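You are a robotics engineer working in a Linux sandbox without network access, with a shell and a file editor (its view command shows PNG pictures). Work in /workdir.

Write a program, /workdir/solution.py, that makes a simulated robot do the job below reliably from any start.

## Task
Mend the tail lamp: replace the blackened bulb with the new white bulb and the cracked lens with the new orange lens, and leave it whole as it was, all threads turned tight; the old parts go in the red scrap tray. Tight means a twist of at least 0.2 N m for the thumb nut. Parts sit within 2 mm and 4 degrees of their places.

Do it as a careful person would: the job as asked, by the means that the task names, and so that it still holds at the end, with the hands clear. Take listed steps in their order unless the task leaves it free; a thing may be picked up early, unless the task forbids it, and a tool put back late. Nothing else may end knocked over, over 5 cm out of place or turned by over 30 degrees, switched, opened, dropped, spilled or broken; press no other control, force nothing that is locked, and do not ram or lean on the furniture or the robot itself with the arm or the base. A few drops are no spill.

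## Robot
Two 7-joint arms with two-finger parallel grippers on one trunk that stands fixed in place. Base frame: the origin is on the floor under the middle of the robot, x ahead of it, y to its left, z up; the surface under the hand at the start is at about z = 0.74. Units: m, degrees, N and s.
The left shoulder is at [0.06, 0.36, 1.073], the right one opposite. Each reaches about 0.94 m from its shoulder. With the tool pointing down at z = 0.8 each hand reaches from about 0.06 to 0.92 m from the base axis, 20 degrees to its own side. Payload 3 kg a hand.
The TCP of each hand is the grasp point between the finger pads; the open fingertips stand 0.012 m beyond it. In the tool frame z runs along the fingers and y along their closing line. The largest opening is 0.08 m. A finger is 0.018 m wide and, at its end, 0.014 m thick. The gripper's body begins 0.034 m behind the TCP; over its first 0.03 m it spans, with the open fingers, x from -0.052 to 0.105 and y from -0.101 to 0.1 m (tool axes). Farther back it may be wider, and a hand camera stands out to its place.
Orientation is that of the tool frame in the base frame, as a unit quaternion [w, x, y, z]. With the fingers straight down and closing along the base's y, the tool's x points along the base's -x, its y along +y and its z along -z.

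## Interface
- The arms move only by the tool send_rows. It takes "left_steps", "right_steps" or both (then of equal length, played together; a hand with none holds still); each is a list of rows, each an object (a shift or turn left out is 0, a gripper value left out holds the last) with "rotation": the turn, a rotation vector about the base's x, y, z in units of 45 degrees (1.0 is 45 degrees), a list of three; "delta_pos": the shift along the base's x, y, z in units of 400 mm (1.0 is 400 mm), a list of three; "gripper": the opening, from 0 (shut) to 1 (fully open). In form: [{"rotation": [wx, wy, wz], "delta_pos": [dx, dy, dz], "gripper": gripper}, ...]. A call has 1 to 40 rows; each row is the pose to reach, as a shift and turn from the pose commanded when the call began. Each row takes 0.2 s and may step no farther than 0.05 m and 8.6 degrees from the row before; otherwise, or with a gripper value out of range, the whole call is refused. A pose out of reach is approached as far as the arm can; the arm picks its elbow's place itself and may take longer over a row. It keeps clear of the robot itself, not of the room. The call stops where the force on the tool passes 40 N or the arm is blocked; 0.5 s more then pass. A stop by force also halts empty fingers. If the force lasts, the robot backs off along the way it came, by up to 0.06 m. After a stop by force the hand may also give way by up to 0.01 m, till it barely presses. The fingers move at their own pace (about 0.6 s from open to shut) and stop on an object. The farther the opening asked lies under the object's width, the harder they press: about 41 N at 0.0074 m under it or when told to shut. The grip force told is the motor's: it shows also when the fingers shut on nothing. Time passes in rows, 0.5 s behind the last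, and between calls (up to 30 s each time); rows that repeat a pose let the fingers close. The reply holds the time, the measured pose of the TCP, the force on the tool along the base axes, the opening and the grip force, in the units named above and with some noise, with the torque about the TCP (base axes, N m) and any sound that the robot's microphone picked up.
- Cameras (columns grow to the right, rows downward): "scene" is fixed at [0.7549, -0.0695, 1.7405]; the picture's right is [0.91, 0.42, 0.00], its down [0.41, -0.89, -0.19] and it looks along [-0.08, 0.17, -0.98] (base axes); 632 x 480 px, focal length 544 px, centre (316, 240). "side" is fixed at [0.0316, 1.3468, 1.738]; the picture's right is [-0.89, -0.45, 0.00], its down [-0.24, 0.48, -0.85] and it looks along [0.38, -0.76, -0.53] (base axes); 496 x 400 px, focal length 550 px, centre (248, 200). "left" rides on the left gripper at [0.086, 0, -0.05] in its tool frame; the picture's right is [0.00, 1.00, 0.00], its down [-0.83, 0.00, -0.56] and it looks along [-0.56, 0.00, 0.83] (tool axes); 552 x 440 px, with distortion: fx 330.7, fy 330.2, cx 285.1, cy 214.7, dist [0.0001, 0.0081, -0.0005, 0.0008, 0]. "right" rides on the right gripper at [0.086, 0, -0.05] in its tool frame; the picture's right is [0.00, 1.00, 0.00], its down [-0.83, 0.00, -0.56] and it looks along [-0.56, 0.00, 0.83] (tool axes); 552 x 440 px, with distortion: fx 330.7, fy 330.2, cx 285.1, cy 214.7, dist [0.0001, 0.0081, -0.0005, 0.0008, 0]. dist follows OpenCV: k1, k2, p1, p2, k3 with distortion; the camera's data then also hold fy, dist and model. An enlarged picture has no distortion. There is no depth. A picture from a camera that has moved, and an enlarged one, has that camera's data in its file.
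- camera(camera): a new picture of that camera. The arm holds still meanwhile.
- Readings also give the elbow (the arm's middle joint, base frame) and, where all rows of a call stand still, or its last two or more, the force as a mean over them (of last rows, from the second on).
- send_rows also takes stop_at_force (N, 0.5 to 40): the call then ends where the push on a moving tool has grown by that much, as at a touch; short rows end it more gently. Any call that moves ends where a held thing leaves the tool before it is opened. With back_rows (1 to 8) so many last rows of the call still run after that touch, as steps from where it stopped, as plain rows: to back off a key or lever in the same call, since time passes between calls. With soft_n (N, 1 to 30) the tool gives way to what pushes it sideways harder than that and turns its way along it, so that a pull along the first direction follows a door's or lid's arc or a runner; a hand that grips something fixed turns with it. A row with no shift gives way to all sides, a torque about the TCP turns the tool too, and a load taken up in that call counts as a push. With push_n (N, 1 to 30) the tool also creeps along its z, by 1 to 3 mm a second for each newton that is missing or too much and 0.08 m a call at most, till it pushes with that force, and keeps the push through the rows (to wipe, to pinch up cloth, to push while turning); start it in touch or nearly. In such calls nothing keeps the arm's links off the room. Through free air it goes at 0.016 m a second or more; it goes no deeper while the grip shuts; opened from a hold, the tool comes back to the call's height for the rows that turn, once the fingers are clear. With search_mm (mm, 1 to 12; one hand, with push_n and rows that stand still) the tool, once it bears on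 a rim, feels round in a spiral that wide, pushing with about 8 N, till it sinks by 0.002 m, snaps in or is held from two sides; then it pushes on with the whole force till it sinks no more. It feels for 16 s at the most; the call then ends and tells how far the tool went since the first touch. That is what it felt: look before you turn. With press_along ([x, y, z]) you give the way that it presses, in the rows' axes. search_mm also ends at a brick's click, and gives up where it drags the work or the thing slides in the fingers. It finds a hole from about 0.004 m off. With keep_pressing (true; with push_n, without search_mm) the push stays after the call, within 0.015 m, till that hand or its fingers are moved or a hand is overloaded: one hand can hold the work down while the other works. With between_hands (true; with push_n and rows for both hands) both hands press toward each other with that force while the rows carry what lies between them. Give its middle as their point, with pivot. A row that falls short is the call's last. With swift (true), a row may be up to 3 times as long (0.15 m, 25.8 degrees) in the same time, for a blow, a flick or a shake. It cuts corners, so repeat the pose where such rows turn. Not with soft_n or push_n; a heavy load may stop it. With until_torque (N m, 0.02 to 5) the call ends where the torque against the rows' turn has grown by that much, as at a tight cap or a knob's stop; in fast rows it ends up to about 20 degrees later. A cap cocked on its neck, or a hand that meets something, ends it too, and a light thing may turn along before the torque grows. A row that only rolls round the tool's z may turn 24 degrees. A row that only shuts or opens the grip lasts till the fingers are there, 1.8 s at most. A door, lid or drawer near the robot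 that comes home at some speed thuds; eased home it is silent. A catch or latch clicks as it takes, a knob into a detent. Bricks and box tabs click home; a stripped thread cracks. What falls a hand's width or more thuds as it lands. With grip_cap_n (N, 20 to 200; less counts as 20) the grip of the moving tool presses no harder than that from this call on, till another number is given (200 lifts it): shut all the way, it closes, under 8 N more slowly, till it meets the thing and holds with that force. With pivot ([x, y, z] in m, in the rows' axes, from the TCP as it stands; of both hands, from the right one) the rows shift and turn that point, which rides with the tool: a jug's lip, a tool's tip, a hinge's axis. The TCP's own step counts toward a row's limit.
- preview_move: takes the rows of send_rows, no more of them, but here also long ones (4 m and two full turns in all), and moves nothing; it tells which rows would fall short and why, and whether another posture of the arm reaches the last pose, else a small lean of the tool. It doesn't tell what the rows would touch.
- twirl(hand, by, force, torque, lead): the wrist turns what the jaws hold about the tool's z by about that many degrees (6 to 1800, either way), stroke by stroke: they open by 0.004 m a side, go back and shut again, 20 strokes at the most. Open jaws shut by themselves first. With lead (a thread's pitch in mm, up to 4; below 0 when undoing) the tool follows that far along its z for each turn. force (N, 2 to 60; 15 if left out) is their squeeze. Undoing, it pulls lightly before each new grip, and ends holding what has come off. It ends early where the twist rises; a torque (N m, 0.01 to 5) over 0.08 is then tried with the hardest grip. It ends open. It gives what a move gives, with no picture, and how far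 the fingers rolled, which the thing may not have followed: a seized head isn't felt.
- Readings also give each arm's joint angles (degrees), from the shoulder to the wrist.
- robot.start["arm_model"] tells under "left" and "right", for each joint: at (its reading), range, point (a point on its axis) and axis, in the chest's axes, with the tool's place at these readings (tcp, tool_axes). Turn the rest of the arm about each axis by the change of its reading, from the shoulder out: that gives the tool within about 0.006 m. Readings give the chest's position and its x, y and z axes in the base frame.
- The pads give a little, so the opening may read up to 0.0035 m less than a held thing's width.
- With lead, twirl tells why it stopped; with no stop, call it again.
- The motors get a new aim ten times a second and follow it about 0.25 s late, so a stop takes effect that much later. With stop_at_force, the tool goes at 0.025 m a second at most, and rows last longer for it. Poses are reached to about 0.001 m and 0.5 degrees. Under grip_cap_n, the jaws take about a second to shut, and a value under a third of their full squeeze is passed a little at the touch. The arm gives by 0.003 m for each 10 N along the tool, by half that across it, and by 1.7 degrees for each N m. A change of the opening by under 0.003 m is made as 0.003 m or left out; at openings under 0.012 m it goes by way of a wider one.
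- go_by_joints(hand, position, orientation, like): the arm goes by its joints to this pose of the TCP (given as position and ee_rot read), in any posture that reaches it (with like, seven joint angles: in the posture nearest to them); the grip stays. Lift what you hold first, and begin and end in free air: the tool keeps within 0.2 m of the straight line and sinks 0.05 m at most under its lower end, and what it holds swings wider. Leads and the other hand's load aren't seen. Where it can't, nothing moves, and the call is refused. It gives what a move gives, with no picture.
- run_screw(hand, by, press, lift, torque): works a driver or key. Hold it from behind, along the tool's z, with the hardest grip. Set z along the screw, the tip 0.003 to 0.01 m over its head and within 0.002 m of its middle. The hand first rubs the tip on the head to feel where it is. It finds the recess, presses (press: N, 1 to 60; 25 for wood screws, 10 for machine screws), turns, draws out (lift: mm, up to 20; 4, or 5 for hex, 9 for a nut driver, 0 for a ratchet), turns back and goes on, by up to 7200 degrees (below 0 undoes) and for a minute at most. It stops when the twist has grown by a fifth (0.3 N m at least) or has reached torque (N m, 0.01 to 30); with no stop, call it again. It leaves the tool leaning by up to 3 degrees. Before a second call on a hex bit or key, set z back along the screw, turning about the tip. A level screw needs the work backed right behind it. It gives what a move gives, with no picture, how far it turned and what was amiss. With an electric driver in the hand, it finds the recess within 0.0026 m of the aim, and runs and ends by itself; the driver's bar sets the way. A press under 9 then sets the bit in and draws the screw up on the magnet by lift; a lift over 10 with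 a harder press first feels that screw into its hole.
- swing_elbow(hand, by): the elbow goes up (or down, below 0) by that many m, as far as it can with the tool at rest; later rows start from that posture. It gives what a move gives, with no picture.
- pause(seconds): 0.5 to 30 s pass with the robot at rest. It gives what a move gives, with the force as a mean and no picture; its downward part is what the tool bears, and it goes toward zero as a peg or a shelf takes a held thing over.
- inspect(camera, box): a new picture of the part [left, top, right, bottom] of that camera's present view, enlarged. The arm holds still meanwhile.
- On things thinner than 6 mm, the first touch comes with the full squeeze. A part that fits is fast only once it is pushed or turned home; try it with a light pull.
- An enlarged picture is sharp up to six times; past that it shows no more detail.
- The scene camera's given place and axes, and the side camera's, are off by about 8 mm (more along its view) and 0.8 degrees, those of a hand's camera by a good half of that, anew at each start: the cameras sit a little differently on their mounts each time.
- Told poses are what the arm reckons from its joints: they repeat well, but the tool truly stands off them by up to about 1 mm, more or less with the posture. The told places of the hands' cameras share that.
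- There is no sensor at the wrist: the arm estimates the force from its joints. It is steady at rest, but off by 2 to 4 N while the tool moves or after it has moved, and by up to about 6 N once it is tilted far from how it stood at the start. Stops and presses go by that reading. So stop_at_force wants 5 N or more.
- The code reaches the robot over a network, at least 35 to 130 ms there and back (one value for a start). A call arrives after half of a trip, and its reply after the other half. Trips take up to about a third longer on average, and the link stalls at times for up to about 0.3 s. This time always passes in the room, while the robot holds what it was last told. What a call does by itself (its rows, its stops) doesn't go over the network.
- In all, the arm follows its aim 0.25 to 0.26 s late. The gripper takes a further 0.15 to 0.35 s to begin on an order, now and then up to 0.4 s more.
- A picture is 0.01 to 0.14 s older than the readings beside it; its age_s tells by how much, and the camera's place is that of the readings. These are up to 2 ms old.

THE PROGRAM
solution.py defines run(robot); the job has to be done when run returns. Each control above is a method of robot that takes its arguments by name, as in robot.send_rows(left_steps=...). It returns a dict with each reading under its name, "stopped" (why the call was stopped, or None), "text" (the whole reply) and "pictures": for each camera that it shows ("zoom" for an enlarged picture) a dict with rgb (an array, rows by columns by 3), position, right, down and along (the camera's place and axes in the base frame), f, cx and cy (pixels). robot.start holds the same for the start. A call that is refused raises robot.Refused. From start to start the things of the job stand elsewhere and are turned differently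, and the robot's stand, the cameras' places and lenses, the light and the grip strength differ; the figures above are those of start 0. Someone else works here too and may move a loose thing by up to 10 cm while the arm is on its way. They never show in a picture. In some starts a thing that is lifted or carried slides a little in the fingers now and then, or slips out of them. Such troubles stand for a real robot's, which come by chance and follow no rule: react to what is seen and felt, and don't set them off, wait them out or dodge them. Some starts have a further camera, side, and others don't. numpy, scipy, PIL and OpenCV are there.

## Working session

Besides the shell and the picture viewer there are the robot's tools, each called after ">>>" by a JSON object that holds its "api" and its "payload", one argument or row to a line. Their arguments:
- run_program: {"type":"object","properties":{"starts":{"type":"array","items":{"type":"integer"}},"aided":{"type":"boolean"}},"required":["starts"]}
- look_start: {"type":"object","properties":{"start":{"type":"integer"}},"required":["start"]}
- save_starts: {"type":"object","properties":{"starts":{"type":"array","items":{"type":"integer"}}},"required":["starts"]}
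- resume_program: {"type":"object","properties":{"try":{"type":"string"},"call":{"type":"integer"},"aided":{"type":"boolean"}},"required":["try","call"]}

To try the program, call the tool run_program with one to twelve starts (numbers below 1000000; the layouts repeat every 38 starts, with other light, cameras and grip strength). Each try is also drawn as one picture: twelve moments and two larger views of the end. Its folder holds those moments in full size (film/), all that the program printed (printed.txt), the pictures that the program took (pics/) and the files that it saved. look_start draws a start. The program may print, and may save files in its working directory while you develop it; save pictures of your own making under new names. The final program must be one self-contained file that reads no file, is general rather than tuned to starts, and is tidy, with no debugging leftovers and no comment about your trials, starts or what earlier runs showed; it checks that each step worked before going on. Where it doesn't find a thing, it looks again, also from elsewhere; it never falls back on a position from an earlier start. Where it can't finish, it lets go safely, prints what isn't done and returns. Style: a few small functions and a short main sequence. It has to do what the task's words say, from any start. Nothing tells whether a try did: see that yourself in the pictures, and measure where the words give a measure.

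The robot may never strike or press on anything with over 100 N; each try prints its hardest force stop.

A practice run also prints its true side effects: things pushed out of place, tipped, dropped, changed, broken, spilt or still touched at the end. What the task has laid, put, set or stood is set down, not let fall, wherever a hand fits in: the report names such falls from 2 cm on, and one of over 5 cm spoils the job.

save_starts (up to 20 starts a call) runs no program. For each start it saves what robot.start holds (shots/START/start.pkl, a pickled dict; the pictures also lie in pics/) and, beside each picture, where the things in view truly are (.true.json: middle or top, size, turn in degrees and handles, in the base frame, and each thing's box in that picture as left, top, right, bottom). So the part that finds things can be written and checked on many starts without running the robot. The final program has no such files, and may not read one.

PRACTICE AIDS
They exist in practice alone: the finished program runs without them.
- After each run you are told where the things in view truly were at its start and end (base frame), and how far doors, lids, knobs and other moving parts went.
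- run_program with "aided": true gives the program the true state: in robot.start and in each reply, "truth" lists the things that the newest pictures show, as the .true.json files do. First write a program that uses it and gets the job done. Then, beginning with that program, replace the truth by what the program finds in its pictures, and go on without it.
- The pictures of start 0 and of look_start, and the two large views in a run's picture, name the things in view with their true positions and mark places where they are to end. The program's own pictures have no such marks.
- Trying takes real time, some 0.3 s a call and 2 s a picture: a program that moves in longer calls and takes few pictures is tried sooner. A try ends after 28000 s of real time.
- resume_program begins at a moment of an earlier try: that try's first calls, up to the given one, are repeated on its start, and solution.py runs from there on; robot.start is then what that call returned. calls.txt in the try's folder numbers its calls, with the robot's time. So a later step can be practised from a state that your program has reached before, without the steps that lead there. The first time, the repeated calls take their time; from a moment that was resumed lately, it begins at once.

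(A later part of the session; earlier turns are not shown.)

>>> {"api": "run_program", "payload": {
  "starts": [2,15,17,18,27,31,36,8],
  "aided": true
}}

```text
start 2: the program ran to its end; ended at 1039 s after 480 calls; force stops 0; side effects: none; picture: runs/024_start2/film.png
truly, at the start (base frame, m): tail lamp body middle [0.794, 0.091, 0.766], turned -126.0 degrees; orange lens middle [0.601, 0.226, 0.76], turned -26.0 degrees; red lens middle [0.794, 0.091, 0.782], turned -126.0 degrees; white lens middle [0.758, 0.041, 0.782], turned -126.0 degrees; chrome bezel middle [0.794, 0.091, 0.773], turned -126.0 degrees; white bulb middle [0.878, 0.295, 0.751], turned 28.0 degrees; thumb nut middle [0.856, 0.177, 0.786], turned -126.0 degrees; thumb nut middle [0.733, 0.005, 0.786], turned -126.0 degrees; cracked lens middle [0.83, 0.141, 0.782], turned -126.0 degrees; red scrap tray inside top [0.793, -0.136, 0.744], turned 5.0 degrees; red scrap tray middle [0.793, -0.136, 0.755], turned 5.0 degrees; drilled block middle [0.79, 0.335, 0.749], turned -90.0 degrees
truly, at the end (base frame, m): tail lamp body middle [0.791, 0.089, 0.766], turned -125.0 degrees; orange lens middle [0.826, 0.14, 0.782], turned -57.0 degrees; red lens middle [0.79, 0.089, 0.782], turned -126.0 degrees; white lens middle [0.754, 0.039, 0.782], turned -126.0 degrees; chrome bezel middle [0.79, 0.09, 0.773], turned -125.0 degrees; white bulb middle [0.827, 0.14, 0.768], turned 13.0 degrees; thumb nut middle [0.852, 0.176, 0.786], turned 102.0 degrees; thumb nut middle [0.729, 0.003, 0.786], turned 160.0 degrees; blackened bulb middle [0.834, -0.133, 0.766], turned -161.0 degrees; cracked lens middle [0.77, -0.139, 0.764], turned -85.0 degrees; red scrap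 tray inside top [0.793, -0.136, 0.744], turned 5.0 degrees
 995.8 #451 l grip<clasp<tighten [ 0.6143 -0.0756  0.7923] [-74.3   0.2] F [0.8, -2.0, 0.8] Tz -0.36 w 0.0233 j3 17  
 996.8 #452 l tighten<<genexpr><screw_on [ 0.6143 -0.0754  0.7923] [-76.8   0.2] F [-0.3, -0.2, 1.1] Tz -0.17 w 0.0233 j3 18 stopped in row 2 (left hand): the torque grew by the amount asked; the 
 998.0 #453 l grip<tighten<<genexpr> [ 0.6143 -0.0754  0.7923] [-76.4   0.2] F [0.5, -0.3, 0.8] Tz 0.0 w 0.0322 j3 18  
1002.5 #457 l shift<back_off<screw_on [ 0.6141 -0.0764  0.8381] [-113.8    0.1] F [1.1, -1.9, 1.0] Tz -0.26 w 0.0322 j3 26  
1004.7 #458 l grip<feel_seated<screw_on [ 0.6144 -0.0763  0.8381] [-113.7    0.1] F [1.2, -1.5, 1.2] Tz -0.19 w 0.0007 j3 26  
1008.2 #460 l shift<touch_down<feel_seated [ 0.6147 -0.0767  0.8056] [-114.2    0.2] F [-0.1, 0.4, 0.3] Tz -0.05 w 0.0007 j3 25 stopped in row 11 (left hand): the force on the tool changed by as muc 
1009.2 #461 l shift<feel_seated<screw_on [ 0.6147 -0.0762  0.8354] [-114.2    0.2] F [1.2, -1.0, -0.8] Tz -0.04 w 0.0007 j3 26  
===== 1009.2 #461 put_lamp_back []
1011.5 #463    fit track lamp [0.6572 0.0222 0.74  ] [-474.7    0.     0. ] m 0.71 moved [-0.5  1.7  0. ] ('ERR', [-0.8, 1.2], 0.766, -114.0, 0) 
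1011.5    plan slide_lamp [ 0.6447 -0.0051  0.7715] -474.7 0.0
1013.2 #465    fit track lamp [0.6572 0.0219 0.74  ] [-474.5    0.     0. ] m 0.70 moved [ 0.  -0.3  0. ] ('ERR', [-0.8, 0.9], 0.766, -114.0, 0) 
1018.8 #469 l go<lower<slide_lamp [ 0.6443 -0.005   0.7732] [-114.3    0.1] F [1.0, -0.6, -0.5] Tz 0.02 w 0.0795 j3 22  
1021.3 #471 l grip<clasp<slide_lamp [ 0.6451 -0.0049  0.772 ] [-114.5    0.1] F [-2.3, 1.6, 2.9] Tz -0.23 w 0.064 j3 22  
1026.3 #472 l go<slide_lamp<put_lamp_back [0.738  0.0448 0.7719] [-122.6    0.1] F [-9.5, -2.0, 6.3] Tz 0.04 w 0.064 j3 23  
1028.5 #473 l go<slide_lamp<put_lamp_back [0.7742 0.0646 0.7719] [-125.3    0.2] F [-9.9, -0.1, 6.7] Tz 0.13 w 0.064 j3 23  
1030.3 #474 l grip<let_go<slide_lamp [0.7737 0.0651 0.7719] [-125.5    0.2] F [0.6, -1.3, -0.4] Tz -0.22 w 0.0799 j3 23  
1031.3 #475 l shift<back_off<slide_lamp [0.776  0.0666 0.8314] [-125.5    0.2] F [0.6, -1.5, 0.3] Tz -0.11 w 0.0799 j3 24  
1032.8 #477    fit track lamp [0.7902 0.0906 0.74  ] [594.5   0.    0. ] m 0.83 moved [-1.3  1.5  0. ] ('ERR', [-0.8, 1.6], 0.766, -125.0, 0) 
===== 1032.8 #477 <lambda> []
1037.9 #480 by joints left [-27.6, -36.7, 17.0, 156.8, 12.5, 58.7, -19.8] -> [-4.5, -35.1, -5.4, 156.8, -3.6, 58.2, -7.3] None
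===== 1039.4 #480 <lambda> []
The tail lamp is mended.

start 15: the program ran to its end; ended at 1249 s after 626 calls; force stops 0; side effects: none; picture: runs/024_start15/film.png
truly, at the start (base frame, m): tail lamp body middle [0.713, 0.055, 0.766], turned -26.0 degrees; orange lens middle [0.735, 0.2, 0.76], turned 34.0 degrees; red lens middle [0.713, 0.055, 0.782], turned -26.0 degrees; white lens middle [0.769, 0.027, 0.782], turned -26.0 degrees; chrome bezel middle [0.713, 0.055, 0.773], turned -26.0 degrees; white bulb middle [0.926, 0.31, 0.751], turned 107.0 degrees; thumb nut middle [0.618, 0.101, 0.786], turned -26.0 degrees; thumb nut middle [0.809, 0.008, 0.786], turned -26.0 degrees; cracked lens middle [0.657, 0.082, 0.782], turned -26.0 degrees; red scrap tray inside top [0.77, -0.155, 0.744], turned -90.0 degrees; red scrap tray middle [0.77, -0.155, 0.755], turned -90.0 degrees
truly, at the end (base frame, m): tail lamp body middle [0.713, 0.055, 0.766], turned -27.0 degrees; orange lens middle [0.657, 0.082, 0.782], turned 145.0 degrees; red lens middle [0.712, 0.055, 0.782], turned -11.0 degrees; white lens middle [0.768, 0.027, 0.782], turned -10.0 degrees; chrome bezel middle [0.713, 0.054, 0.773], turned -27.0 degrees; white bulb middle [0.657, 0.083, 0.768], turned 133.0 degrees; thumb nut middle [0.618, 0.102, 0.786], turned -167.0 degrees; thumb nut middle [0.807, 0.008, 0.786], turned -118.0 degrees; blackened bulb middle [0.761, -0.112, 0.766], turned -85.0 degrees; cracked lens middle [0.77, -0.171, 0.764], turned 0.0 degrees; red scrap tray inside top [0.77, -0.155, 0.744], turned -90.0 degrees
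#596 l tighten<<genexpr><screw_on [ 0.7012 -0.0119  0.7926] [-39.4  -0.2] F [-2.9, 2.1, 2.3] Tz -0.19 w 0.0232 j3 6 stopped in row 5 (left hand): the torque grew by the amount asked; the 
1212.1 #597 l grip<tighten<<genexpr> [ 0.7012 -0.0119  0.7926] [-38.8  -0.2] F [-2.1, 1.0, 0.2] Tz 0.13 w 0.0321 j3 6  
1214.3 #599 l grip<clasp<tighten [ 0.701  -0.0117  0.7926] [-24.6   0.3] F [-3.4, 0.6, 1.0] Tz 0.07 w 0.0245 j3 3  
1216.0 #600 l tighten<<genexpr><screw_on [ 0.7012 -0.0119  0.7927] [-44.    0.2] F [0.2, 1.1, 0.0] Tz -0.29 w 0.0232 j3 7 stopped in row 6 (left hand): the torque grew by the amount asked; the 
1217.1 #601 l grip<tighten<<genexpr> [ 0.7011 -0.0119  0.7926] [-44.    0.2] F [-1.2, 1.4, 0.1] Tz -0.03 w 0.0321 j3 7  
1220.7 #605 l shift<back_off<screw_on [ 0.701 -0.012  0.837] [-64.6   0.1] F [-0.6, 1.5, 1.0] Tz 0.06 w 0.0321 j3 11  
1223.0 #606 l grip<feel_seated<screw_on [ 0.7012 -0.0122  0.8374] [-64.6   0.1] F [-0.9, 1.4, 1.5] Tz 0.02 w 0.0006 j3 11  
1227.3 #609 l shift<touch_down<feel_seated [ 0.7021 -0.0112  0.8054] [-65.1   0.1] F [-1.7, 1.3, 0.1] Tz -0.06 w 0.0006 j3 11 stopped in row 11 (left hand): the force on the tool changed by as muc 
1228.3 #610 l shift<feel_seated<screw_on [ 0.7024 -0.0113  0.8356] [-65.1   0.1] F [-1.3, 1.9, -0.5] Tz 0.06 w 0.0006 j3 11  
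===== 1228.3 #610 put_lamp_back []
1230.2 #612    fit track lamp [0.6565 0.0846 0.74  ] [-425.    0.    0.] m 0.63 moved [-0.6 -0.2  0. ] ('ERR', [0.5, 0.6], 0.766, -65.0, 0) 
1230.2    plan slide_lamp [0.6565 0.0846 0.7715] -425.0 0.0
1231.7 #614    fit track lamp [0.656  0.0836 0.74  ] [-425.4    0.     0. ] m 0.70 moved [-0.5 -0.9  0. ] ('ERR', [-0.0, -0.4], 0.766, -65.0, 0) 
1236.2 #617 l go<lower<slide_lamp [0.6555 0.0838 0.7742] [-65.3  -0.1] F [-1.3, 0.9, 0.0] Tz 0.01 w 0.0796 j3 10  
1238.8 #619 l grip<clasp<slide_lamp [0.6566 0.0834 0.7711] [-65.3   0.3] F [-0.6, 1.2, 0.2] Tz 0.07 w 0.0638 j3 10  
1241.9 #620 l go<slide_lamp<put_lamp_back [0.7131 0.0543 0.7709] [-26.6  -0.2] F [-3.7, 2.0, 0.5] Tz -0.12 w 0.0638 j3 3  
1243.1 #621 l grip<let_go<slide_lamp [0.7142 0.0544 0.7722] [-26.1  -0.2] F [-1.1, 1.5, 1.0] Tz 0.07 w 0.08 j3 3  
1244.0 #622 l shift<back_off<slide_lamp [0.7139 0.0539 0.8305] [-26.1  -0.1] F [-1.5, 1.2, -0.5] Tz 0.12 w 0.08 j3 3  
1245.4 #624    fit track lamp [0.7135 0.0555 0.74  ] [693.2   0.    0. ] m 0.73 moved [0.4 1.2 0. ] ('ERR', [0.5, 0.5], 0.766, -27.0, 0) 
===== 1245.4 #624 <lambda> []
===== 1248.9 #626 <lambda> []
The tail lamp is mended.

start 17: the program ran to its end; ended at 916 s after 437 calls; force stops 0; side effects: none; picture: runs/024_start17/film.png
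truly, at the start (base frame, m): tail lamp body middle [0.578, 0.017, 0.766], turned -85.0 degrees; orange lens middle [0.834, 0.393, 0.76], turned -29.0 degrees; red lens middle [0.578, 0.017, 0.782], turned -85.0 degrees; white lens middle [0.584, -0.045, 0.782], turned -85.0 degrees; chrome bezel middle [0.578, 0.017, 0.773], turned -85.0 degrees; white bulb middle [0.57, 0.187, 0.751], turned 174.0 degrees; thumb nut middle [0.568, 0.123, 0.786], turned -85.0 degrees; thumb nut middle [0.587, -0.089, 0.786], turned -85.0 degrees; cracked lens middle [0.572, 0.079, 0.782], turned -85.0 degrees; red scrap tray inside top [0.761, 0.129, 0.744], turned -134.0 degrees; drilled block middle [0.74, 0.435, 0.749], turned -90.0 degrees; red scrap tray middle [0.761, 0.129, 0.755], turned -134.0 degrees
truly, at the end (base frame, m): tail lamp body middle [0.577, 0.014, 0.766], turned -85.0 degrees; orange lens middle [0.571, 0.077, 0.782], turned -50.0 degrees; red lens middle [0.577, 0.014, 0.782], turned -85.0 degrees; white lens middle [0.583, -0.047, 0.782], turned -85.0 degrees; chrome bezel middle [0.577, 0.015, 0.773], turned -85.0 degrees; white bulb middle [0.571, 0.076, 0.768], turned -60.0 degrees; thumb nut middle [0.567, 0.12, 0.786], turned -172.0 degrees; thumb nut middle [0.587, -0.091, 0.786], turned -53.0 degrees; blackened bulb middle [0.745, 0.078, 0.766], turned 47.0 degrees; cracked lens middle [0.757, 0.132, 0.764], turned -18.0 degrees; red scrap tray inside top [0.762, 0.128, 0.744], turned -134.0 degrees; drilled block middle [0.74, 0.435, 0.749], turned -90.0 degrees
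0.0918  0.7914] [-125.     0.1] F [-4.6, 0.3, 2.5] Tz 0.13 w 0.0231 j3 25  
 860.1 #401 l grip<tighten<<genexpr> [ 0.5868 -0.0918  0.792 ] [-125.1    0.1] F [-2.0, -1.2, 2.3] Tz 0.07 w 0.032 j3 25  
 865.6 #405 l grip<clasp<tighten [ 0.5872 -0.0914  0.7922] [-44.6  -0.3] F [-2.7, -1.3, 2.0] Tz 0.15 w 0.0242 j3 11  
 869.3 #406 l tighten<<genexpr><screw_on [ 0.5867 -0.0916  0.7921] [-124.3   -0.1] F [-2.0, -1.9, 2.0] Tz 0.21 w 0.0239 j3 25  
 870.8 #407 l grip<tighten<<genexpr> [ 0.5867 -0.0916  0.7921] [-124.3   -0.1] F [-2.2, -1.4, 2.0] Tz 0.19 w 0.032 j3 25  
 876.4 #411 l grip<clasp<tighten [ 0.5875 -0.0908  0.7923] [-44.5  -0. ] F [-1.1, -0.8, 0.6] Tz 0.01 w 0.0247 j3 12  
 881.8 #412 l tighten<<genexpr><screw_on [ 0.5875 -0.0908  0.792 ] [-124.2    0.1] F [-2.0, -1.7, 2.3] Tz 0.19 w 0.0247 j3 26  
 883.3 #413 l grip<tighten<<genexpr> [ 0.5874 -0.0908  0.792 ] [-124.3    0.1] F [-2.1, -1.4, 2.1] Tz 0.01 w 0.0317 j3 26  
 888.9 #417 l grip<clasp<tighten [ 0.5872 -0.0918  0.7923] [-44.9  -0.1] F [1.0, -0.6, 2.1] Tz -0.09 w 0.0244 j3 11  
 891.0 #418 l tighten<<genexpr><screw_on [ 0.587  -0.092   0.7923] [-64.9   0.3] F [1.2, -1.3, -0.4] Tz -0.07 w 0.0231 j3 15 stopped in row 5 (left hand): the torque grew by the amount asked; the 
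 892.1 #419 l grip<tighten<<genexpr> [ 0.587  -0.092   0.7923] [-64.9   0.2] F [0.4, -0.9, -0.3] Tz -0.01 w 0.032 j3 15  
 895.8 #423 l grip<clasp<tighten [ 0.587  -0.0913  0.7926] [-44.8   0.1] F [-3.0, -1.6, -0.1] Tz -0.14 w 0.0247 j3 12  
 897.1 #424 l tighten<<genexpr><screw_on [ 0.587  -0.0913  0.7925] [-54.7   0.2] F [-2.5, -1.0, 1.3] Tz -0.14 w 0.0247 j3 13 stopped in row 3 (left hand): the torque grew by the amount asked; the 
 898.2 #425 l grip<tighten<<genexpr> [ 0.587  -0.0913  0.7926] [-54.6   0.2] F [-2.2, -1.7, 1.3] Tz -0.04 w 0.0317 j3 13  
 902.3 #429 l shift<back_off<screw_on [ 0.5872 -0.0904  0.8375] [-84.7  -0.1] F [-2.8, -1.1, 0.8] Tz 0.01 w 0.0317 j3 20  
 905.3 #430 l grip<feel_seated<screw_on [ 0.5865 -0.0909  0.8373] [-84.7  -0.2] F [-0.7, -1.6, 1.4] Tz -0.03 w 0.0 j3 20  
 910.6 #434 l shift<touch_down<feel_seated [ 0.5872 -0.0905  0.8057] [-84.7   0. ] F [-1.1, -2.7, 1.7] Tz 0.13 w 0.0 j3 19 stopped in row 11 (left hand): the force on the tool changed by as muc 
 911.6 #435 l shift<feel_seated<screw_on [ 0.587  -0.0903  0.835 ] [-84.7   0. ] F [-0.8, -1.7, -0.1] Tz 0.03 w 0.0 j3 20  
=====  911.6 #435 put_lamp_back []
=====  911.6 #435 <lambda> []
=====  916.1 #437 <lambda> []
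The tail lamp is mended.

start 18: the program ran to its end; ended at 1104 s after 547 calls; force stops 0; side effects: none; picture: runs/024_start18/film.png
truly, at the start (base frame, m): tail lamp body middle [0.706, 0.232, 0.766], turned -152.0 degrees; orange lens middle [0.945, 0.364, 0.76], turned 135.0 degrees; red lens middle [0.706, 0.232, 0.782], turned -152.0 degrees; white lens middle [0.651, 0.203, 0.782], turned -152.0 degrees; chrome bezel middle [0.706, 0.232, 0.773], turned -152.0 degrees; white bulb middle [0.659, 0.5, 0.751], turned -69.0 degrees; thumb nut middle [0.8, 0.281, 0.786], turned -152.0 degrees; thumb nut middle [0.612, 0.183, 0.786], turned -152.0 degrees; cracked lens middle [0.761, 0.261, 0.782], turned -152.0 degrees; red scrap tray inside top [0.77, -0.105, 0.744], turned -90.0 degrees; red scrap tray middle [0.77, -0.105, 0.755], turned -90.0 degrees; drilled block middle [0.79, 0.485, 0.749], turned -90.0 degrees
truly, at the end (base frame, m): tail lamp body middle [0.704, 0.23, 0.766], turned -151.0 degrees; orange lens middle [0.759, 0.26, 0.782], turned 11.0 degrees; red lens middle [0.704, 0.23, 0.782], turned -152.0 degrees; white lens middle [0.65, 0.2, 0.782], turned -151.0 degrees; chrome bezel middle [0.704, 0.23, 0.773], turned -152.0 degrees; white bulb middle [0.758, 0.259, 0.768], turned -120.0 degrees; thumb nut middle [0.797, 0.28, 0.786], turned 66.0 degrees; thumb nut middle [0.611, 0.179, 0.786], turned 176.0 degrees; blackened bulb middle [0.754, -0.06, 0.766], turned -91.0 degrees; cracked lens middle [0.77, -0.118, 0.764], turned -2.0 degrees; red scrap tray inside top [0.77, -0.105, 0.744], turned -90.0 degrees
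] F [-0.3, 0.6, 2.8] Tz 0.01 w 0.032 j3 -50  
1057.8 #519 l grip<clasp<tighten [0.5938 0.0031 0.7924] [-50.9  -0. ] F [1.3, -0.3, 2.6] Tz -0.04 w 0.0231 j3 -51  
1058.9 #520 l tighten<<genexpr><screw_on [0.5938 0.0032 0.7924] [-57.  -0.] F [1.4, 0.1, 1.8] Tz -0.07 w 0.0231 j3 -50 stopped in row 3 (left hand): the torque grew by the amount asked; the 
1060.0 #521 l grip<tighten<<genexpr> [0.5938 0.0032 0.7923] [-56.6  -0. ] F [-0.2, 0.5, 1.9] Tz 0.09 w 0.032 j3 -50  
1063.3 #524 l shift<back_off<screw_on [0.5934 0.0029 0.8379] [-90.6   0.2] F [1.0, -1.6, 0.6] Tz -0.04 w 0.032 j3 -48  
1065.5 #525 l grip<feel_seated<screw_on [0.5942 0.0028 0.8375] [-90.6   0.2] F [0.0, -1.0, 0.5] Tz -0.01 w 0.0003 j3 -49  
1068.9 #527 l shift<touch_down<feel_seated [0.5938 0.0035 0.8059] [-91.  -0.] F [0.0, 0.0, 2.4] Tz 0.1 w 0.0003 j3 -46 stopped in row 10 (left hand): the force on the tool changed by as muc 
1069.8 #528 l shift<feel_seated<screw_on [0.5934 0.0032 0.8357] [-91.  -0.] F [0.6, 1.0, 0.7] Tz -0.06 w 0.0003 j3 -48  
===== 1069.8 #528 put_lamp_back []
1071.8 #530    fit track lamp [0.596  0.1076 0.74  ] [-451.4    0.     0. ] m 0.84 moved [ 0.2 -1.3  0. ] ('ERR', [-0.0, -1.4], 0.766, -91.0, 0) 
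1071.8    plan slide_lamp [0.596  0.1076 0.7715] -451.4 0.0
1073.3 #532    fit track lamp [0.5957 0.1082 0.74  ] [-451.4    0.     0. ] m 0.86 moved [-0.3  0.6  0. ] ('ERR', [-0.3, -0.8], 0.766, -91.0, 0) 
1078.7 #536 l go<lower<slide_lamp [0.5952 0.1083 0.7733] [-91.5  -0. ] F [1.6, -1.7, 2.1] Tz 0.15 w 0.0799 j3 -43  
1081.1 #538 l grip<clasp<slide_lamp [0.5959 0.1087 0.7718] [-91.1  -0. ] F [-1.4, -0.9, 3.5] Tz 0.01 w 0.064 j3 -43  
1086.1 #539 l go<slide_lamp<put_lamp_back [0.668  0.1886 0.7717] [-131.7    0.2] F [-3.6, -5.1, 3.8] Tz 0.12 w 0.064 j3 -38  
1088.8 #540 l go<slide_lamp<put_lamp_back [0.7044 0.2297 0.7715] [-151.6    0.1] F [-6.5, -3.1, 3.5] Tz 0.35 w 0.064 j3 -35  
1090.4 #541 l grip<let_go<slide_lamp [0.7044 0.2297 0.7716] [-151.6    0.1] F [0.0, -0.2, 1.8] Tz 0.0 w 0.0799 j3 -35  
1091.4 #542 l shift<back_off<slide_lamp [0.7053 0.231  0.8309] [-152.5   -0.3] F [0.1, -0.2, 0.6] Tz -0.05 w 0.0799 j3 -39  
1092.8 #544    fit track lamp [0.7041 0.2288 0.74  ] [568.5   0.    0. ] m 0.80 moved [-0.3 -0.9  0. ] ('ERR', [0.1, -1.2], 0.766, -151.0, 0) 
===== 1092.8 #544 <lambda> []
1098.6 #547 by joints left [113.1, 56.0, -128.5, 153.5, 42.6, 74.0, -45.5] -> [-4.4, -35.1, -5.6, 156.8, -3.7, 58.0, -6.9] None
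===== 1104.0 #547 <lambda> []
The tail lamp is mended.

start 27: the program ran to its end; ended at 1056 s after 506 calls; force stops 0; side effects: none; picture: runs/024_start27/film.png
truly, at the start (base frame, m): tail lamp body middle [0.74, 0.033, 0.766], turned -111.0 degrees; orange lens middle [0.874, 0.206, 0.76], turned 154.0 degrees; red lens middle [0.74, 0.033, 0.782], turned -111.0 degrees; white lens middle [0.718, -0.025, 0.782], turned -111.0 degrees; chrome bezel middle [0.74, 0.033, 0.773], turned -111.0 degrees; white bulb middle [0.7, 0.268, 0.751], turned 24.0 degrees; thumb nut middle [0.777, 0.133, 0.786], turned -111.0 degrees; thumb nut middle [0.703, -0.066, 0.786], turned -111.0 degrees; cracked lens middle [0.762, 0.091, 0.782], turned -111.0 degrees; red scrap tray inside top [0.82, -0.205, 0.744], turned -90.0 degrees; red scrap tray middle [0.82, -0.205, 0.755], turned -90.0 degrees
truly, at the end (base frame, m): tail lamp body middle [0.738, 0.031, 0.766], turned -110.0 degrees; orange lens middle [0.76, 0.089, 0.782], turned -169.0 degrees; red lens middle [0.738, 0.032, 0.782], turned -114.0 degrees; white lens middle [0.716, -0.026, 0.782], turned -110.0 degrees; chrome bezel middle [0.737, 0.031, 0.773], turned -110.0 degrees; white bulb middle [0.759, 0.089, 0.768], turned 146.0 degrees; thumb nut middle [0.775, 0.131, 0.786], turned 85.0 degrees; thumb nut middle [0.701, -0.068, 0.786], turned 177.0 degrees; blackened bulb middle [0.794, -0.167, 0.766], turned -90.0 degrees; cracked lens middle [0.811, -0.222, 0.764], turned -168.0 degrees; red scrap tray inside top [0.818, -0.205, 0.744], turned -89.0 degrees
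] [-70.9  -0.2] F [-2.6, 0.9, 1.1] Tz -0.18 w 0.0248 j3 11 stopped in row 3 (left hand): the torque grew by the amount asked; the 
1014.7 #474 l grip<tighten<<genexpr> [ 0.6498 -0.1027  0.7929] [-70.8  -0.2] F [-1.6, 0.4, 0.7] Tz -0.06 w 0.0317 j3 11  
1018.2 #478 l grip<clasp<tighten [ 0.65   -0.1023  0.792 ] [-66.2   0.1] F [-1.2, 0.6, 0.2] Tz 0.02 w 0.0245 j3 10  
1020.2 #479 l tighten<<genexpr><screw_on [ 0.6501 -0.1022  0.7919] [-82.5   0.2] F [-1.5, -0.4, -1.9] Tz -0.11 w 0.0245 j3 13 stopped in row 4 (left hand): the torque grew by the amount asked; the 
1021.7 #480 l grip<tighten<<genexpr> [ 0.6501 -0.1022  0.7919] [-82.5   0.2] F [-1.7, -0.1, -1.9] Tz -0.03 w 0.0317 j3 13  
1024.0 #482 l shift<back_off<screw_on [ 0.6506 -0.102   0.8373] [-105.9    0.1] F [-1.3, 0.2, -0.7] Tz -0.11 w 0.0317 j3 18  
1026.0 #483 l grip<feel_seated<screw_on [ 0.6501 -0.103   0.8375] [-105.9    0.1] F [-1.4, 0.1, 0.1] Tz -0.07 w 0.0 j3 18  
1031.6 #488 l shift<touch_down<feel_seated [ 0.6501 -0.1044  0.806 ] [-106.5   -0. ] F [-0.9, 0.6, 0.1] Tz 0.04 w 0.0 j3 18 stopped in row 10 (left hand): the force on the tool changed by as muc 
1032.6 #489 l shift<feel_seated<screw_on [ 0.6503 -0.1042  0.8358] [-106.5   -0. ] F [-1.2, 1.4, 0.2] Tz -0.2 w 0.0 j3 18  
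===== 1032.6 #489 put_lamp_back []
1034.5 #491    fit track lamp [ 0.68  -0.002  0.74 ] [-466.4    0.     0. ] m 0.62 moved [-0.4  0.5  0. ] ('ERR', [-0.0, -1.0], 0.766, -106.0, 0) 
1034.5    plan slide_lamp [ 0.68   -0.002   0.7715] -466.4 0.0
1036.1 #493    fit track lamp [ 0.6798 -0.0025  0.74  ] [-466.9    0.     0. ] m 0.62 moved [-0.2 -0.5  0. ] ('ERR', [-0.2, -1.5], 0.766, -106.0, 0) 
1041.4 #497 l go<lower<slide_lamp [ 0.6802 -0.0031  0.7726] [-107.    -0.1] F [-0.1, 0.5, 0.3] Tz -0.02 w 0.0799 j3 16  
1043.8 #499 l grip<clasp<slide_lamp [ 0.6794 -0.0024  0.7719] [-106.5    0.4] F [-1.9, 1.3, 1.8] Tz 0.04 w 0.0641 j3 16  
1047.3 #500 l go<slide_lamp<put_lamp_back [0.7376 0.0295 0.7718] [-110.2    0. ] F [-4.6, -2.6, 0.1] Tz -0.03 w 0.0641 j3 16  
1048.9 #501 l grip<let_go<slide_lamp [0.7378 0.0298 0.7718] [-110.2   -0. ] F [-1.0, 1.4, -0.7] Tz -0.15 w 0.0799 j3 16  
1049.9 #502 l shift<back_off<slide_lamp [0.74   0.0327 0.8308] [-110.7   -0. ] F [0.4, -0.2, -0.8] Tz -0.14 w 0.0799 j3 18  
1051.3 #504    fit track lamp [0.7378 0.0302 0.74  ] [609.8   0.    0. ] m 0.66 moved [0.2 0.7 0. ] ('ERR', [-0.2, -0.8], 0.766, -110.0, 0) 
===== 1051.3 #504 <lambda> []
===== 1056.2 #506 <lambda> []
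The tail lamp is mended.

start 31: the program ran to its end; ended at 603 s after 277 calls; force stops 0; side effects: none; picture: runs/024_start31/film.png
truly, at the start (base frame, m): tail lamp body middle [0.764, 0.102, 0.766], turned -111.0 degrees; orange lens middle [0.605, 0.353, 0.76], turned 45.0 degrees; red lens middle [0.764, 0.102, 0.782], turned -111.0 degrees; white lens middle [0.742, 0.044, 0.782], turned -111.0 degrees; chrome bezel middle [0.764, 0.102, 0.773], turned -111.0 degrees; white bulb middle [0.919, 0.183, 0.751], turned -9.0 degrees; thumb nut middle [0.802, 0.201, 0.786], turned -111.0 degrees; thumb nut middle [0.726, 0.003, 0.786], turned -111.0 degrees; cracked lens middle [0.786, 0.16, 0.782], turned -111.0 degrees; red scrap tray inside top [0.77, -0.155, 0.744], turned -90.0 degrees; red scrap tray middle [0.77, -0.155, 0.755], turned -90.0 degrees; drilled block middle [0.79, 0.435, 0.749], turned -90.0 degrees
truly, at the end (base frame, m): tail lamp body middle [0.665, 0.016, 0.766], turned -111.0 degrees; orange lens middle [0.605, 0.353, 0.76], turned 45.0 degrees; red lens middle [0.665, 0.015, 0.782], turned -111.0 degrees; white lens middle [0.643, -0.043, 0.782], turned -111.0 degrees; chrome bezel middle [0.69, 0.43, 0.745], turned -86.0 degrees; white bulb middle [0.947, 0.177, 0.752], turned -42.0 degrees; thumb nut middle [0.676, 0.236, 0.747], turned -91.0 degrees; thumb nut middle [0.57, 0.115, 0.747], turned 8.0 degrees; blackened bulb middle [0.755, -0.111, 0.766], turned -88.0 degrees; cracked lens middle [0.771, -0.169, 0.764], turned 1.0 degrees; red scrap tray inside top [0.77, -0.155, 0.744], turned -90.0 degrees
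ower<reach_for [0.9386 0.1699 0.7963] [-172.9  -44.8] F [-1.2, -0.4, 1.7] Tz 0.07 w 0.0745 j3 -25  ['left hand out of reach, approached as far as the arm can: row 1 (row 1: the arm is stretched; short by 0.017 m and 0.0 degrees)']
 565.8 #257 l grip<clasp<pick [0.9386 0.1698 0.7967] [-172.9  -45. ] F [-1.3, -0.3, 1.7] Tz 0.06 w 0.0 j3 -25  
fit_bulb: the fingers didn't close on the new bulb
 566.6 #258 r grip<let_go<recover [ 0.3999 -0.4201  1.04  ] [0.  0.1] F [1.0, -1.0, -0.3] Tz -0.12 w 0.08 j3 -5  
 567.8 #259 l grip<let_go<recover [0.9386 0.1698 0.7967] [-172.9  -45. ] F [-1.3, -0.3, 1.7] Tz 0.07 w 0.0159 j3 -25  
 568.8 #260 l shift<back_off<recover [0.9255 0.1679 0.8354] [-172.9  -45. ] F [0.5, -1.0, 2.0] Tz 0.03 w 0.0159 j3 -24  
 572.4 #262    fit track lamp [0.6659 0.0159 0.74  ] [-111.1    0.     0. ] m 0.88 moved [0.2 0.3 0. ] ('ERR', [0.9, -0.1], 0.766, -111.0, 0) 
 572.4    plan reach_for [0.941  0.1698 0.759 ] 167.8 -45
 576.5 #264    fit measure new bulb [0.9427 0.1705 0.771 ] [0. 0. 0.] m 0.36 moved [-1.3  0.7  0. ] ('ERR', [-4.3, -6.5], 0.752, -42.0, 87) 
 576.5 #264    fit measure new bulb [0.9406 0.1698 0.753 ] [44.9  0.   0. ] m 0.83 moved [-0.4  0.   0. ] ('ERR', [-6.4, -7.2], 0.752, -42.0, 87) 
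 581.5 #268 l go<lower<reach_for [0.9396 0.17   0.7908] [-191.4  -45. ] F [0.8, -2.4, 0.3] Tz 0.11 w 0.0745 j3 1  ['left hand out of reach, approached as far as the arm can: row 3 (row 3: the arm is stretched; short by 0.01 m and 0.0 degrees)']
 582.3 #269 l go<lower<reach_for [0.9384 0.1709 0.7857] [-191.5  -45.1] F [0.8, -1.3, 0.6] Tz 0.21 w 0.0745 j3 1  ['left hand out of reach, approached as far as the arm can: row 1 (row 1: the arm is stretched; short by 0.027 m and 0.0 degrees)']
 585.5 #270 l grip<clasp<pick [0.9384 0.1709 0.7858] [-191.4  -45.1] F [0.7, -1.3, 0.7] Tz 0.2 w 0.0 j3 1  
fit_bulb: the fingers didn't close on the new bulb
 586.3 #271 r grip<let_go<recover [ 0.3999 -0.4201  1.04  ] [0.  0.1] F [0.6, -1.1, 0.5] Tz -0.09 w 0.08 j3 -5  
 587.2 #272 l grip<let_go<recover [0.9384 0.1709 0.7859] [-191.4  -45.1] F [0.8, -1.3, 0.7] Tz 0.19 w 0.0159 j3 1  
 588.5 #273 l shift<back_off<recover [0.9259 0.1729 0.8258] [-191.5  -45.1] F [-0.3, -0.9, 1.6] Tz 0.11 w 0.0159 j3 -1  
=====  588.5 #273 <lambda> []
 598.0 #277 by joints left [115.9, 53.3, -130.5, 154.0, 40.1, 71.7, -43.4] -> [-4.2, -34.7, -5.6, 156.5, -3.9, 58.3, -6.7] None
=====  603.1 #277 <lambda> []
Not done: fit_bulb, fit_lens, fit_bezel, screw_on, screw_on, put_lamp_back

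start 36: the program ran to its end; ended at 925 s after 504 calls; force stops 0; side effects: none; picture: runs/024_start36/film.png
truly, at the start (base frame, m): tail lamp body middle [0.547, 0.298, 0.766], turned -94.0 degrees; orange lens middle [0.667, 0.06, 0.76], turned -29.0 degrees; red lens middle [0.547, 0.298, 0.782], turned -94.0 degrees; white lens middle [0.543, 0.236, 0.782], turned -94.0 degrees; chrome bezel middle [0.547, 0.298, 0.773], turned -94.0 degrees; white bulb middle [0.636, 0.215, 0.751], turned 141.0 degrees; thumb nut middle [0.555, 0.404, 0.786], turned -94.0 degrees; thumb nut middle [0.539, 0.192, 0.786], turned -94.0 degrees; cracked lens middle [0.552, 0.36, 0.782], turned -94.0 degrees; red scrap tray inside top [0.629, -0.122, 0.744], turned -75.0 degrees; red scrap tray middle [0.629, -0.122, 0.755], turned -75.0 degrees
truly, at the end (base frame, m): tail lamp body middle [0.541, 0.174, 0.766], turned -89.0 degrees; orange lens middle [0.539, 0.236, 0.782], turned -57.0 degrees; red lens middle [0.54, 0.174, 0.782], turned -77.0 degrees; white lens middle [0.542, 0.112, 0.782], turned -78.0 degrees; chrome bezel middle [0.54, 0.174, 0.773], turned -89.0 degrees; white bulb middle [0.54, 0.236, 0.768], turned -119.0 degrees; thumb nut middle [0.66, 0.34, 0.747], turned -120.0 degrees; thumb nut middle [0.51, -0.05, 0.747], turned -67.0 degrees; blackened bulb middle [0.633, -0.168, 0.766], turned -74.0 degrees; cracked lens middle [0.62, -0.117, 0.764], turned -149.0 degrees; red scrap tray inside top [0.629, -0.122, 0.744], turned -75.0 degrees
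 0.4953 -0.0186  0.74  ] [143.4   0.    0. ] m 0.18 moved [0.3 1.4 0. ] ('ERR', [-44.7, -192.6], 0.773, -89.0, 0) 
 865.3 #465    fit track lamp [0.5404 0.1736 0.74  ] [270.9   0.    0. ] m 0.61 moved [ 0.1 -0.3  0. ] ('ERR', [-0.6, -0.4], 0.766, -89.0, 0) 
 868.1 #467    fit measure bezel [0.4903 0.172  0.74  ] [90.9  0.   0. ] m 0.35 moved [5.7 0.  0. ] ('ERR', [-49.7, -2.0], 0.773, -89.0, 0) 
 872.0 #469    fit measure bezel [0.5049 0.057  0.74  ] [94.8  0.   0. ] m 0.24 moved [9.1 0.5 0. ] ('ERR', [-35.1, -117.0], 0.773, -89.0, 0) 
 884.0 #478 by joints left [12.9, -37.1, -22.2, 156.0, -15.7, 60.0, 2.7] -> [-4.2, -34.8, -5.5, 156.5, -4.1, 58.4, -6.8] None
 893.0 #482    fit measure bezel [0.4984 0.1498 0.74  ] [84.9  0.   0. ] m 0.21 moved [6.4 1.2 0. ] ('ERR', [-41.6, -24.2], 0.773, -89.0, 0) 
 893.0 #482    fit measure bezel [0.4962 0.166  0.74  ] [95.3  0.   0. ] m 0.22 moved [ 4.2 -2.4  0. ] ('ERR', [-43.8, -8.0], 0.773, -89.0, 0) 
 893.0 #482    fit measure bezel [0.5018 0.1609 0.74  ] [90.9  0.   0. ] m 0.21 moved [ 6.8 -0.6  0. ] ('ERR', [-38.2, -13.1], 0.773, -89.0, 0) 
 893.0 #482    fit measure bezel [ 0.4945 -0.0176  0.74  ] [143.2   0.    0. ] m 0.15 moved [-0.5  2.4  0. ] ('ERR', [-45.5, -191.6], 0.773, -89.0, 0) 
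fit_bezel: the bezel isn't to be seen
 895.3 #483 r grip<let_go<recover [ 0.581  -0.3487  1.12  ] [  0.1 -20.1] F [1.1, -1.0, 0.3] Tz 0.05 w 0.0799 j3 7  
 896.1 #484 l grip<let_go<recover [0.4001 0.42   1.0396] [-0.2 -0.1] F [0.0, -0.1, 0.4] Tz 0.28 w 0.0796 j3 -5  
 901.2 #488    fit measure bezel [0.4873 0.1761 0.74  ] [90.8  0.   0. ] m 0.31 moved [1.9 0.4 0. ] ('ERR', [-52.7, 2.1], 0.773, -89.0, 0) 
 904.2 #490    fit measure bezel [0.5051 0.0556 0.74  ] [94.1  0.   0. ] m 0.23 moved [9.2 0.7 0. ] ('ERR', [-34.9, -118.4], 0.773, -89.0, 0) 
 921.6 #502    fit measure bezel [0.4915 0.1517 0.74  ] [80.8  0.   0. ] m 0.20 moved [-0.5  0.7  0. ] ('ERR', [-48.5, -22.3], 0.773, -89.0, 0) 
 921.6 #502    fit measure bezel [0.5    0.1712 0.74  ] [94.4  0.   0. ] m 0.22 moved [ 8.  -2.3  0. ] ('ERR', [-40.0, -2.8], 0.773, -89.0, 0) 
 921.6 #502    fit measure bezel [0.5023 0.1622 0.74  ] [90.8  0.   0. ] m 0.25 moved [7.3 0.7 0. ] ('ERR', [-37.7, -11.8], 0.773, -89.0, 0) 
 921.6 #502    fit measure bezel [ 0.4919 -0.025   0.74  ] [148.1   0.    0. ] m 0.14 moved [-0.1  2.5  0. ] ('ERR', [-48.1, -199.0], 0.773, -89.0, 0) 
=====  921.6 #502 <lambda> []
=====  921.6 #502 <lambda> []
Not done: fit_bezel, screw_on, screw_on, put_lamp_back

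start 8: the program ran to its end; ended at 1063 s after 526 calls; force stops 0; side effects: none; picture: runs/024_start8/film.png
truly, at the start (base frame, m): tail lamp body middle [0.655, 0.04, 0.766], turned -16.0 degrees; orange lens middle [0.618, 0.246, 0.76], turned 64.0 degrees; red lens middle [0.655, 0.04, 0.782], turned -16.0 degrees; white lens middle [0.715, 0.023, 0.782], turned -16.0 degrees; chrome bezel middle [0.655, 0.04, 0.773], turned -16.0 degrees; white bulb middle [0.544, 0.348, 0.751], turned 145.0 degrees; thumb nut middle [0.554, 0.07, 0.786], turned -16.0 degrees; thumb nut middle [0.757, 0.01, 0.786], turned -16.0 degrees; cracked lens middle [0.596, 0.057, 0.782], turned -16.0 degrees; red scrap tray inside top [0.72, -0.205, 0.744], turned -90.0 degrees; red scrap tray middle [0.72, -0.205, 0.755], turned -90.0 degrees; drilled block middle [0.74, 0.385, 0.749], turned -90.0 degrees; tail lamp leaflet middle [0.914, -0.042, 0.873], turned -92.0 degrees
truly, at the end (base frame, m): tail lamp body middle [0.655, 0.04, 0.766], turned -17.0 degrees; orange lens middle [0.595, 0.058, 0.782], turned 128.0 degrees; red lens middle [0.654, 0.04, 0.782], turned -9.0 degrees; white lens middle [0.714, 0.022, 0.782], turned -7.0 degrees; chrome bezel middle [0.655, 0.04, 0.773], turned -17.0 degrees; white bulb middle [0.595, 0.059, 0.768], turned 28.0 degrees; thumb nut middle [0.553, 0.072, 0.786], turned -151.0 degrees; thumb nut middle [0.756, 0.009, 0.786], turned 44.0 degrees; blackened bulb middle [0.711, -0.159, 0.766], turned -90.0 degrees; cracked lens middle [0.721, -0.22, 0.764], turned 180.0 degrees; red scrap tray inside top [0.72, -0.205, 0.744], turned -90.0 degrees; drilled block middle [0.74, 0.385, 0.749], turned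 -90.0 degrees
l tighten<<genexpr><screw_on [ 0.6881 -0.0642  0.7927] [-43.1   0.4] F [1.5, 0.4, 1.0] Tz -0.06 w 0.0247 j3 7 stopped in row 3 (left hand): the torque grew by the amount asked; the 
1025.5 #497 l grip<tighten<<genexpr> [ 0.6881 -0.0642  0.7927] [-42.6   0.4] F [0.7, 0.8, 1.0] Tz -0.02 w 0.0317 j3 7  
1029.2 #501 l grip<clasp<tighten [ 0.6874 -0.0634  0.7922] [-31.7  -0. ] F [0.6, -0.3, 1.4] Tz -0.14 w 0.0242 j3 5  
1030.6 #502 l tighten<<genexpr><screw_on [ 0.6874 -0.0634  0.7922] [-43.2  -0.1] F [0.3, -0.3, 1.6] Tz -0.06 w 0.0239 j3 7 stopped in row 3 (left hand): the torque grew by the amount asked; the 
1031.8 #503 l grip<tighten<<genexpr> [ 0.6874 -0.0634  0.7921] [-43.1  -0.1] F [-0.7, -0.5, 1.7] Tz -0.13 w 0.032 j3 7  
1035.8 #507 l shift<back_off<screw_on [ 0.6885 -0.0644  0.8377] [-71.4   0.1] F [-0.1, -0.8, 0.2] Tz 0.09 w 0.032 j3 12  
1038.1 #508 l grip<feel_seated<screw_on [ 0.6884 -0.0645  0.8377] [-71.9   0.1] F [0.0, -1.1, 0.7] Tz 0.05 w 0.0 j3 12  
1042.3 #511 l shift<touch_down<feel_seated [ 0.6883 -0.0639  0.8057] [-71.4   0.1] F [0.1, 0.7, 1.9] Tz 0.01 w 0.0 j3 12 stopped in row 11 (left hand): the force on the tool changed by as muc 
1043.3 #512 l shift<feel_seated<screw_on [ 0.6885 -0.0628  0.8359] [-71.3   0.1] F [-1.0, 0.4, 0.6] Tz -0.13 w 0.0 j3 12  
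===== 1043.3 #512 put_lamp_back []
1045.3 #514    fit track lamp [0.656  0.0369 0.74  ] [-432.5    0.     0. ] m 0.69 moved [ 0.8 -0.1  0. ] ('ERR', [-0.0, -1.1], 0.766, -72.0, 0) 
1045.3    plan slide_lamp [0.656  0.0369 0.7715] -432.5 0.0
1046.8 #516    fit track lamp [0.6561 0.0365 0.74  ] [-432.8    0.     0. ] m 0.80 moved [ 0.1 -0.4  0. ] ('ERR', [0.1, -1.5], 0.766, -72.0, 0) 
1049.8 #517 l go<lower<slide_lamp [0.6567 0.037  0.7743] [-72.9   0.1] F [0.5, 0.5, 1.7] Tz -0.02 w 0.0798 j3 12  
1052.2 #519 l grip<clasp<slide_lamp [0.6561 0.0361 0.7718] [-72.9   0.1] F [0.1, 0.1, 1.6] Tz -0.01 w 0.064 j3 11  
1054.4 #520 l go<slide_lamp<put_lamp_back [0.6558 0.0397 0.7716] [-17.2   0.2] F [0.8, 0.5, 3.2] Tz -0.72 w 0.064 j3 1  
1055.9 #521 l grip<let_go<slide_lamp [0.6558 0.0397 0.7715] [-17.2   0.2] F [0.4, -0.3, 1.1] Tz -0.02 w 0.0798 j3 1  
1056.9 #522 l shift<back_off<slide_lamp [0.6558 0.0395 0.8301] [-16.2   0.2] F [-0.4, 0.4, -0.2] Tz -0.05 w 0.0798 j3 1  
1058.3 #524    fit track lamp [0.6547 0.0391 0.74  ] [702.5   0.    0. ] m 0.73 moved [-1.1 -0.6  0. ] ('ERR', [-0.3, -0.9], 0.766, -17.0, 0) 
===== 1058.3 #524 <lambda> []
===== 1062.8 #526 <lambda> []
The tail lamp is mended.
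```

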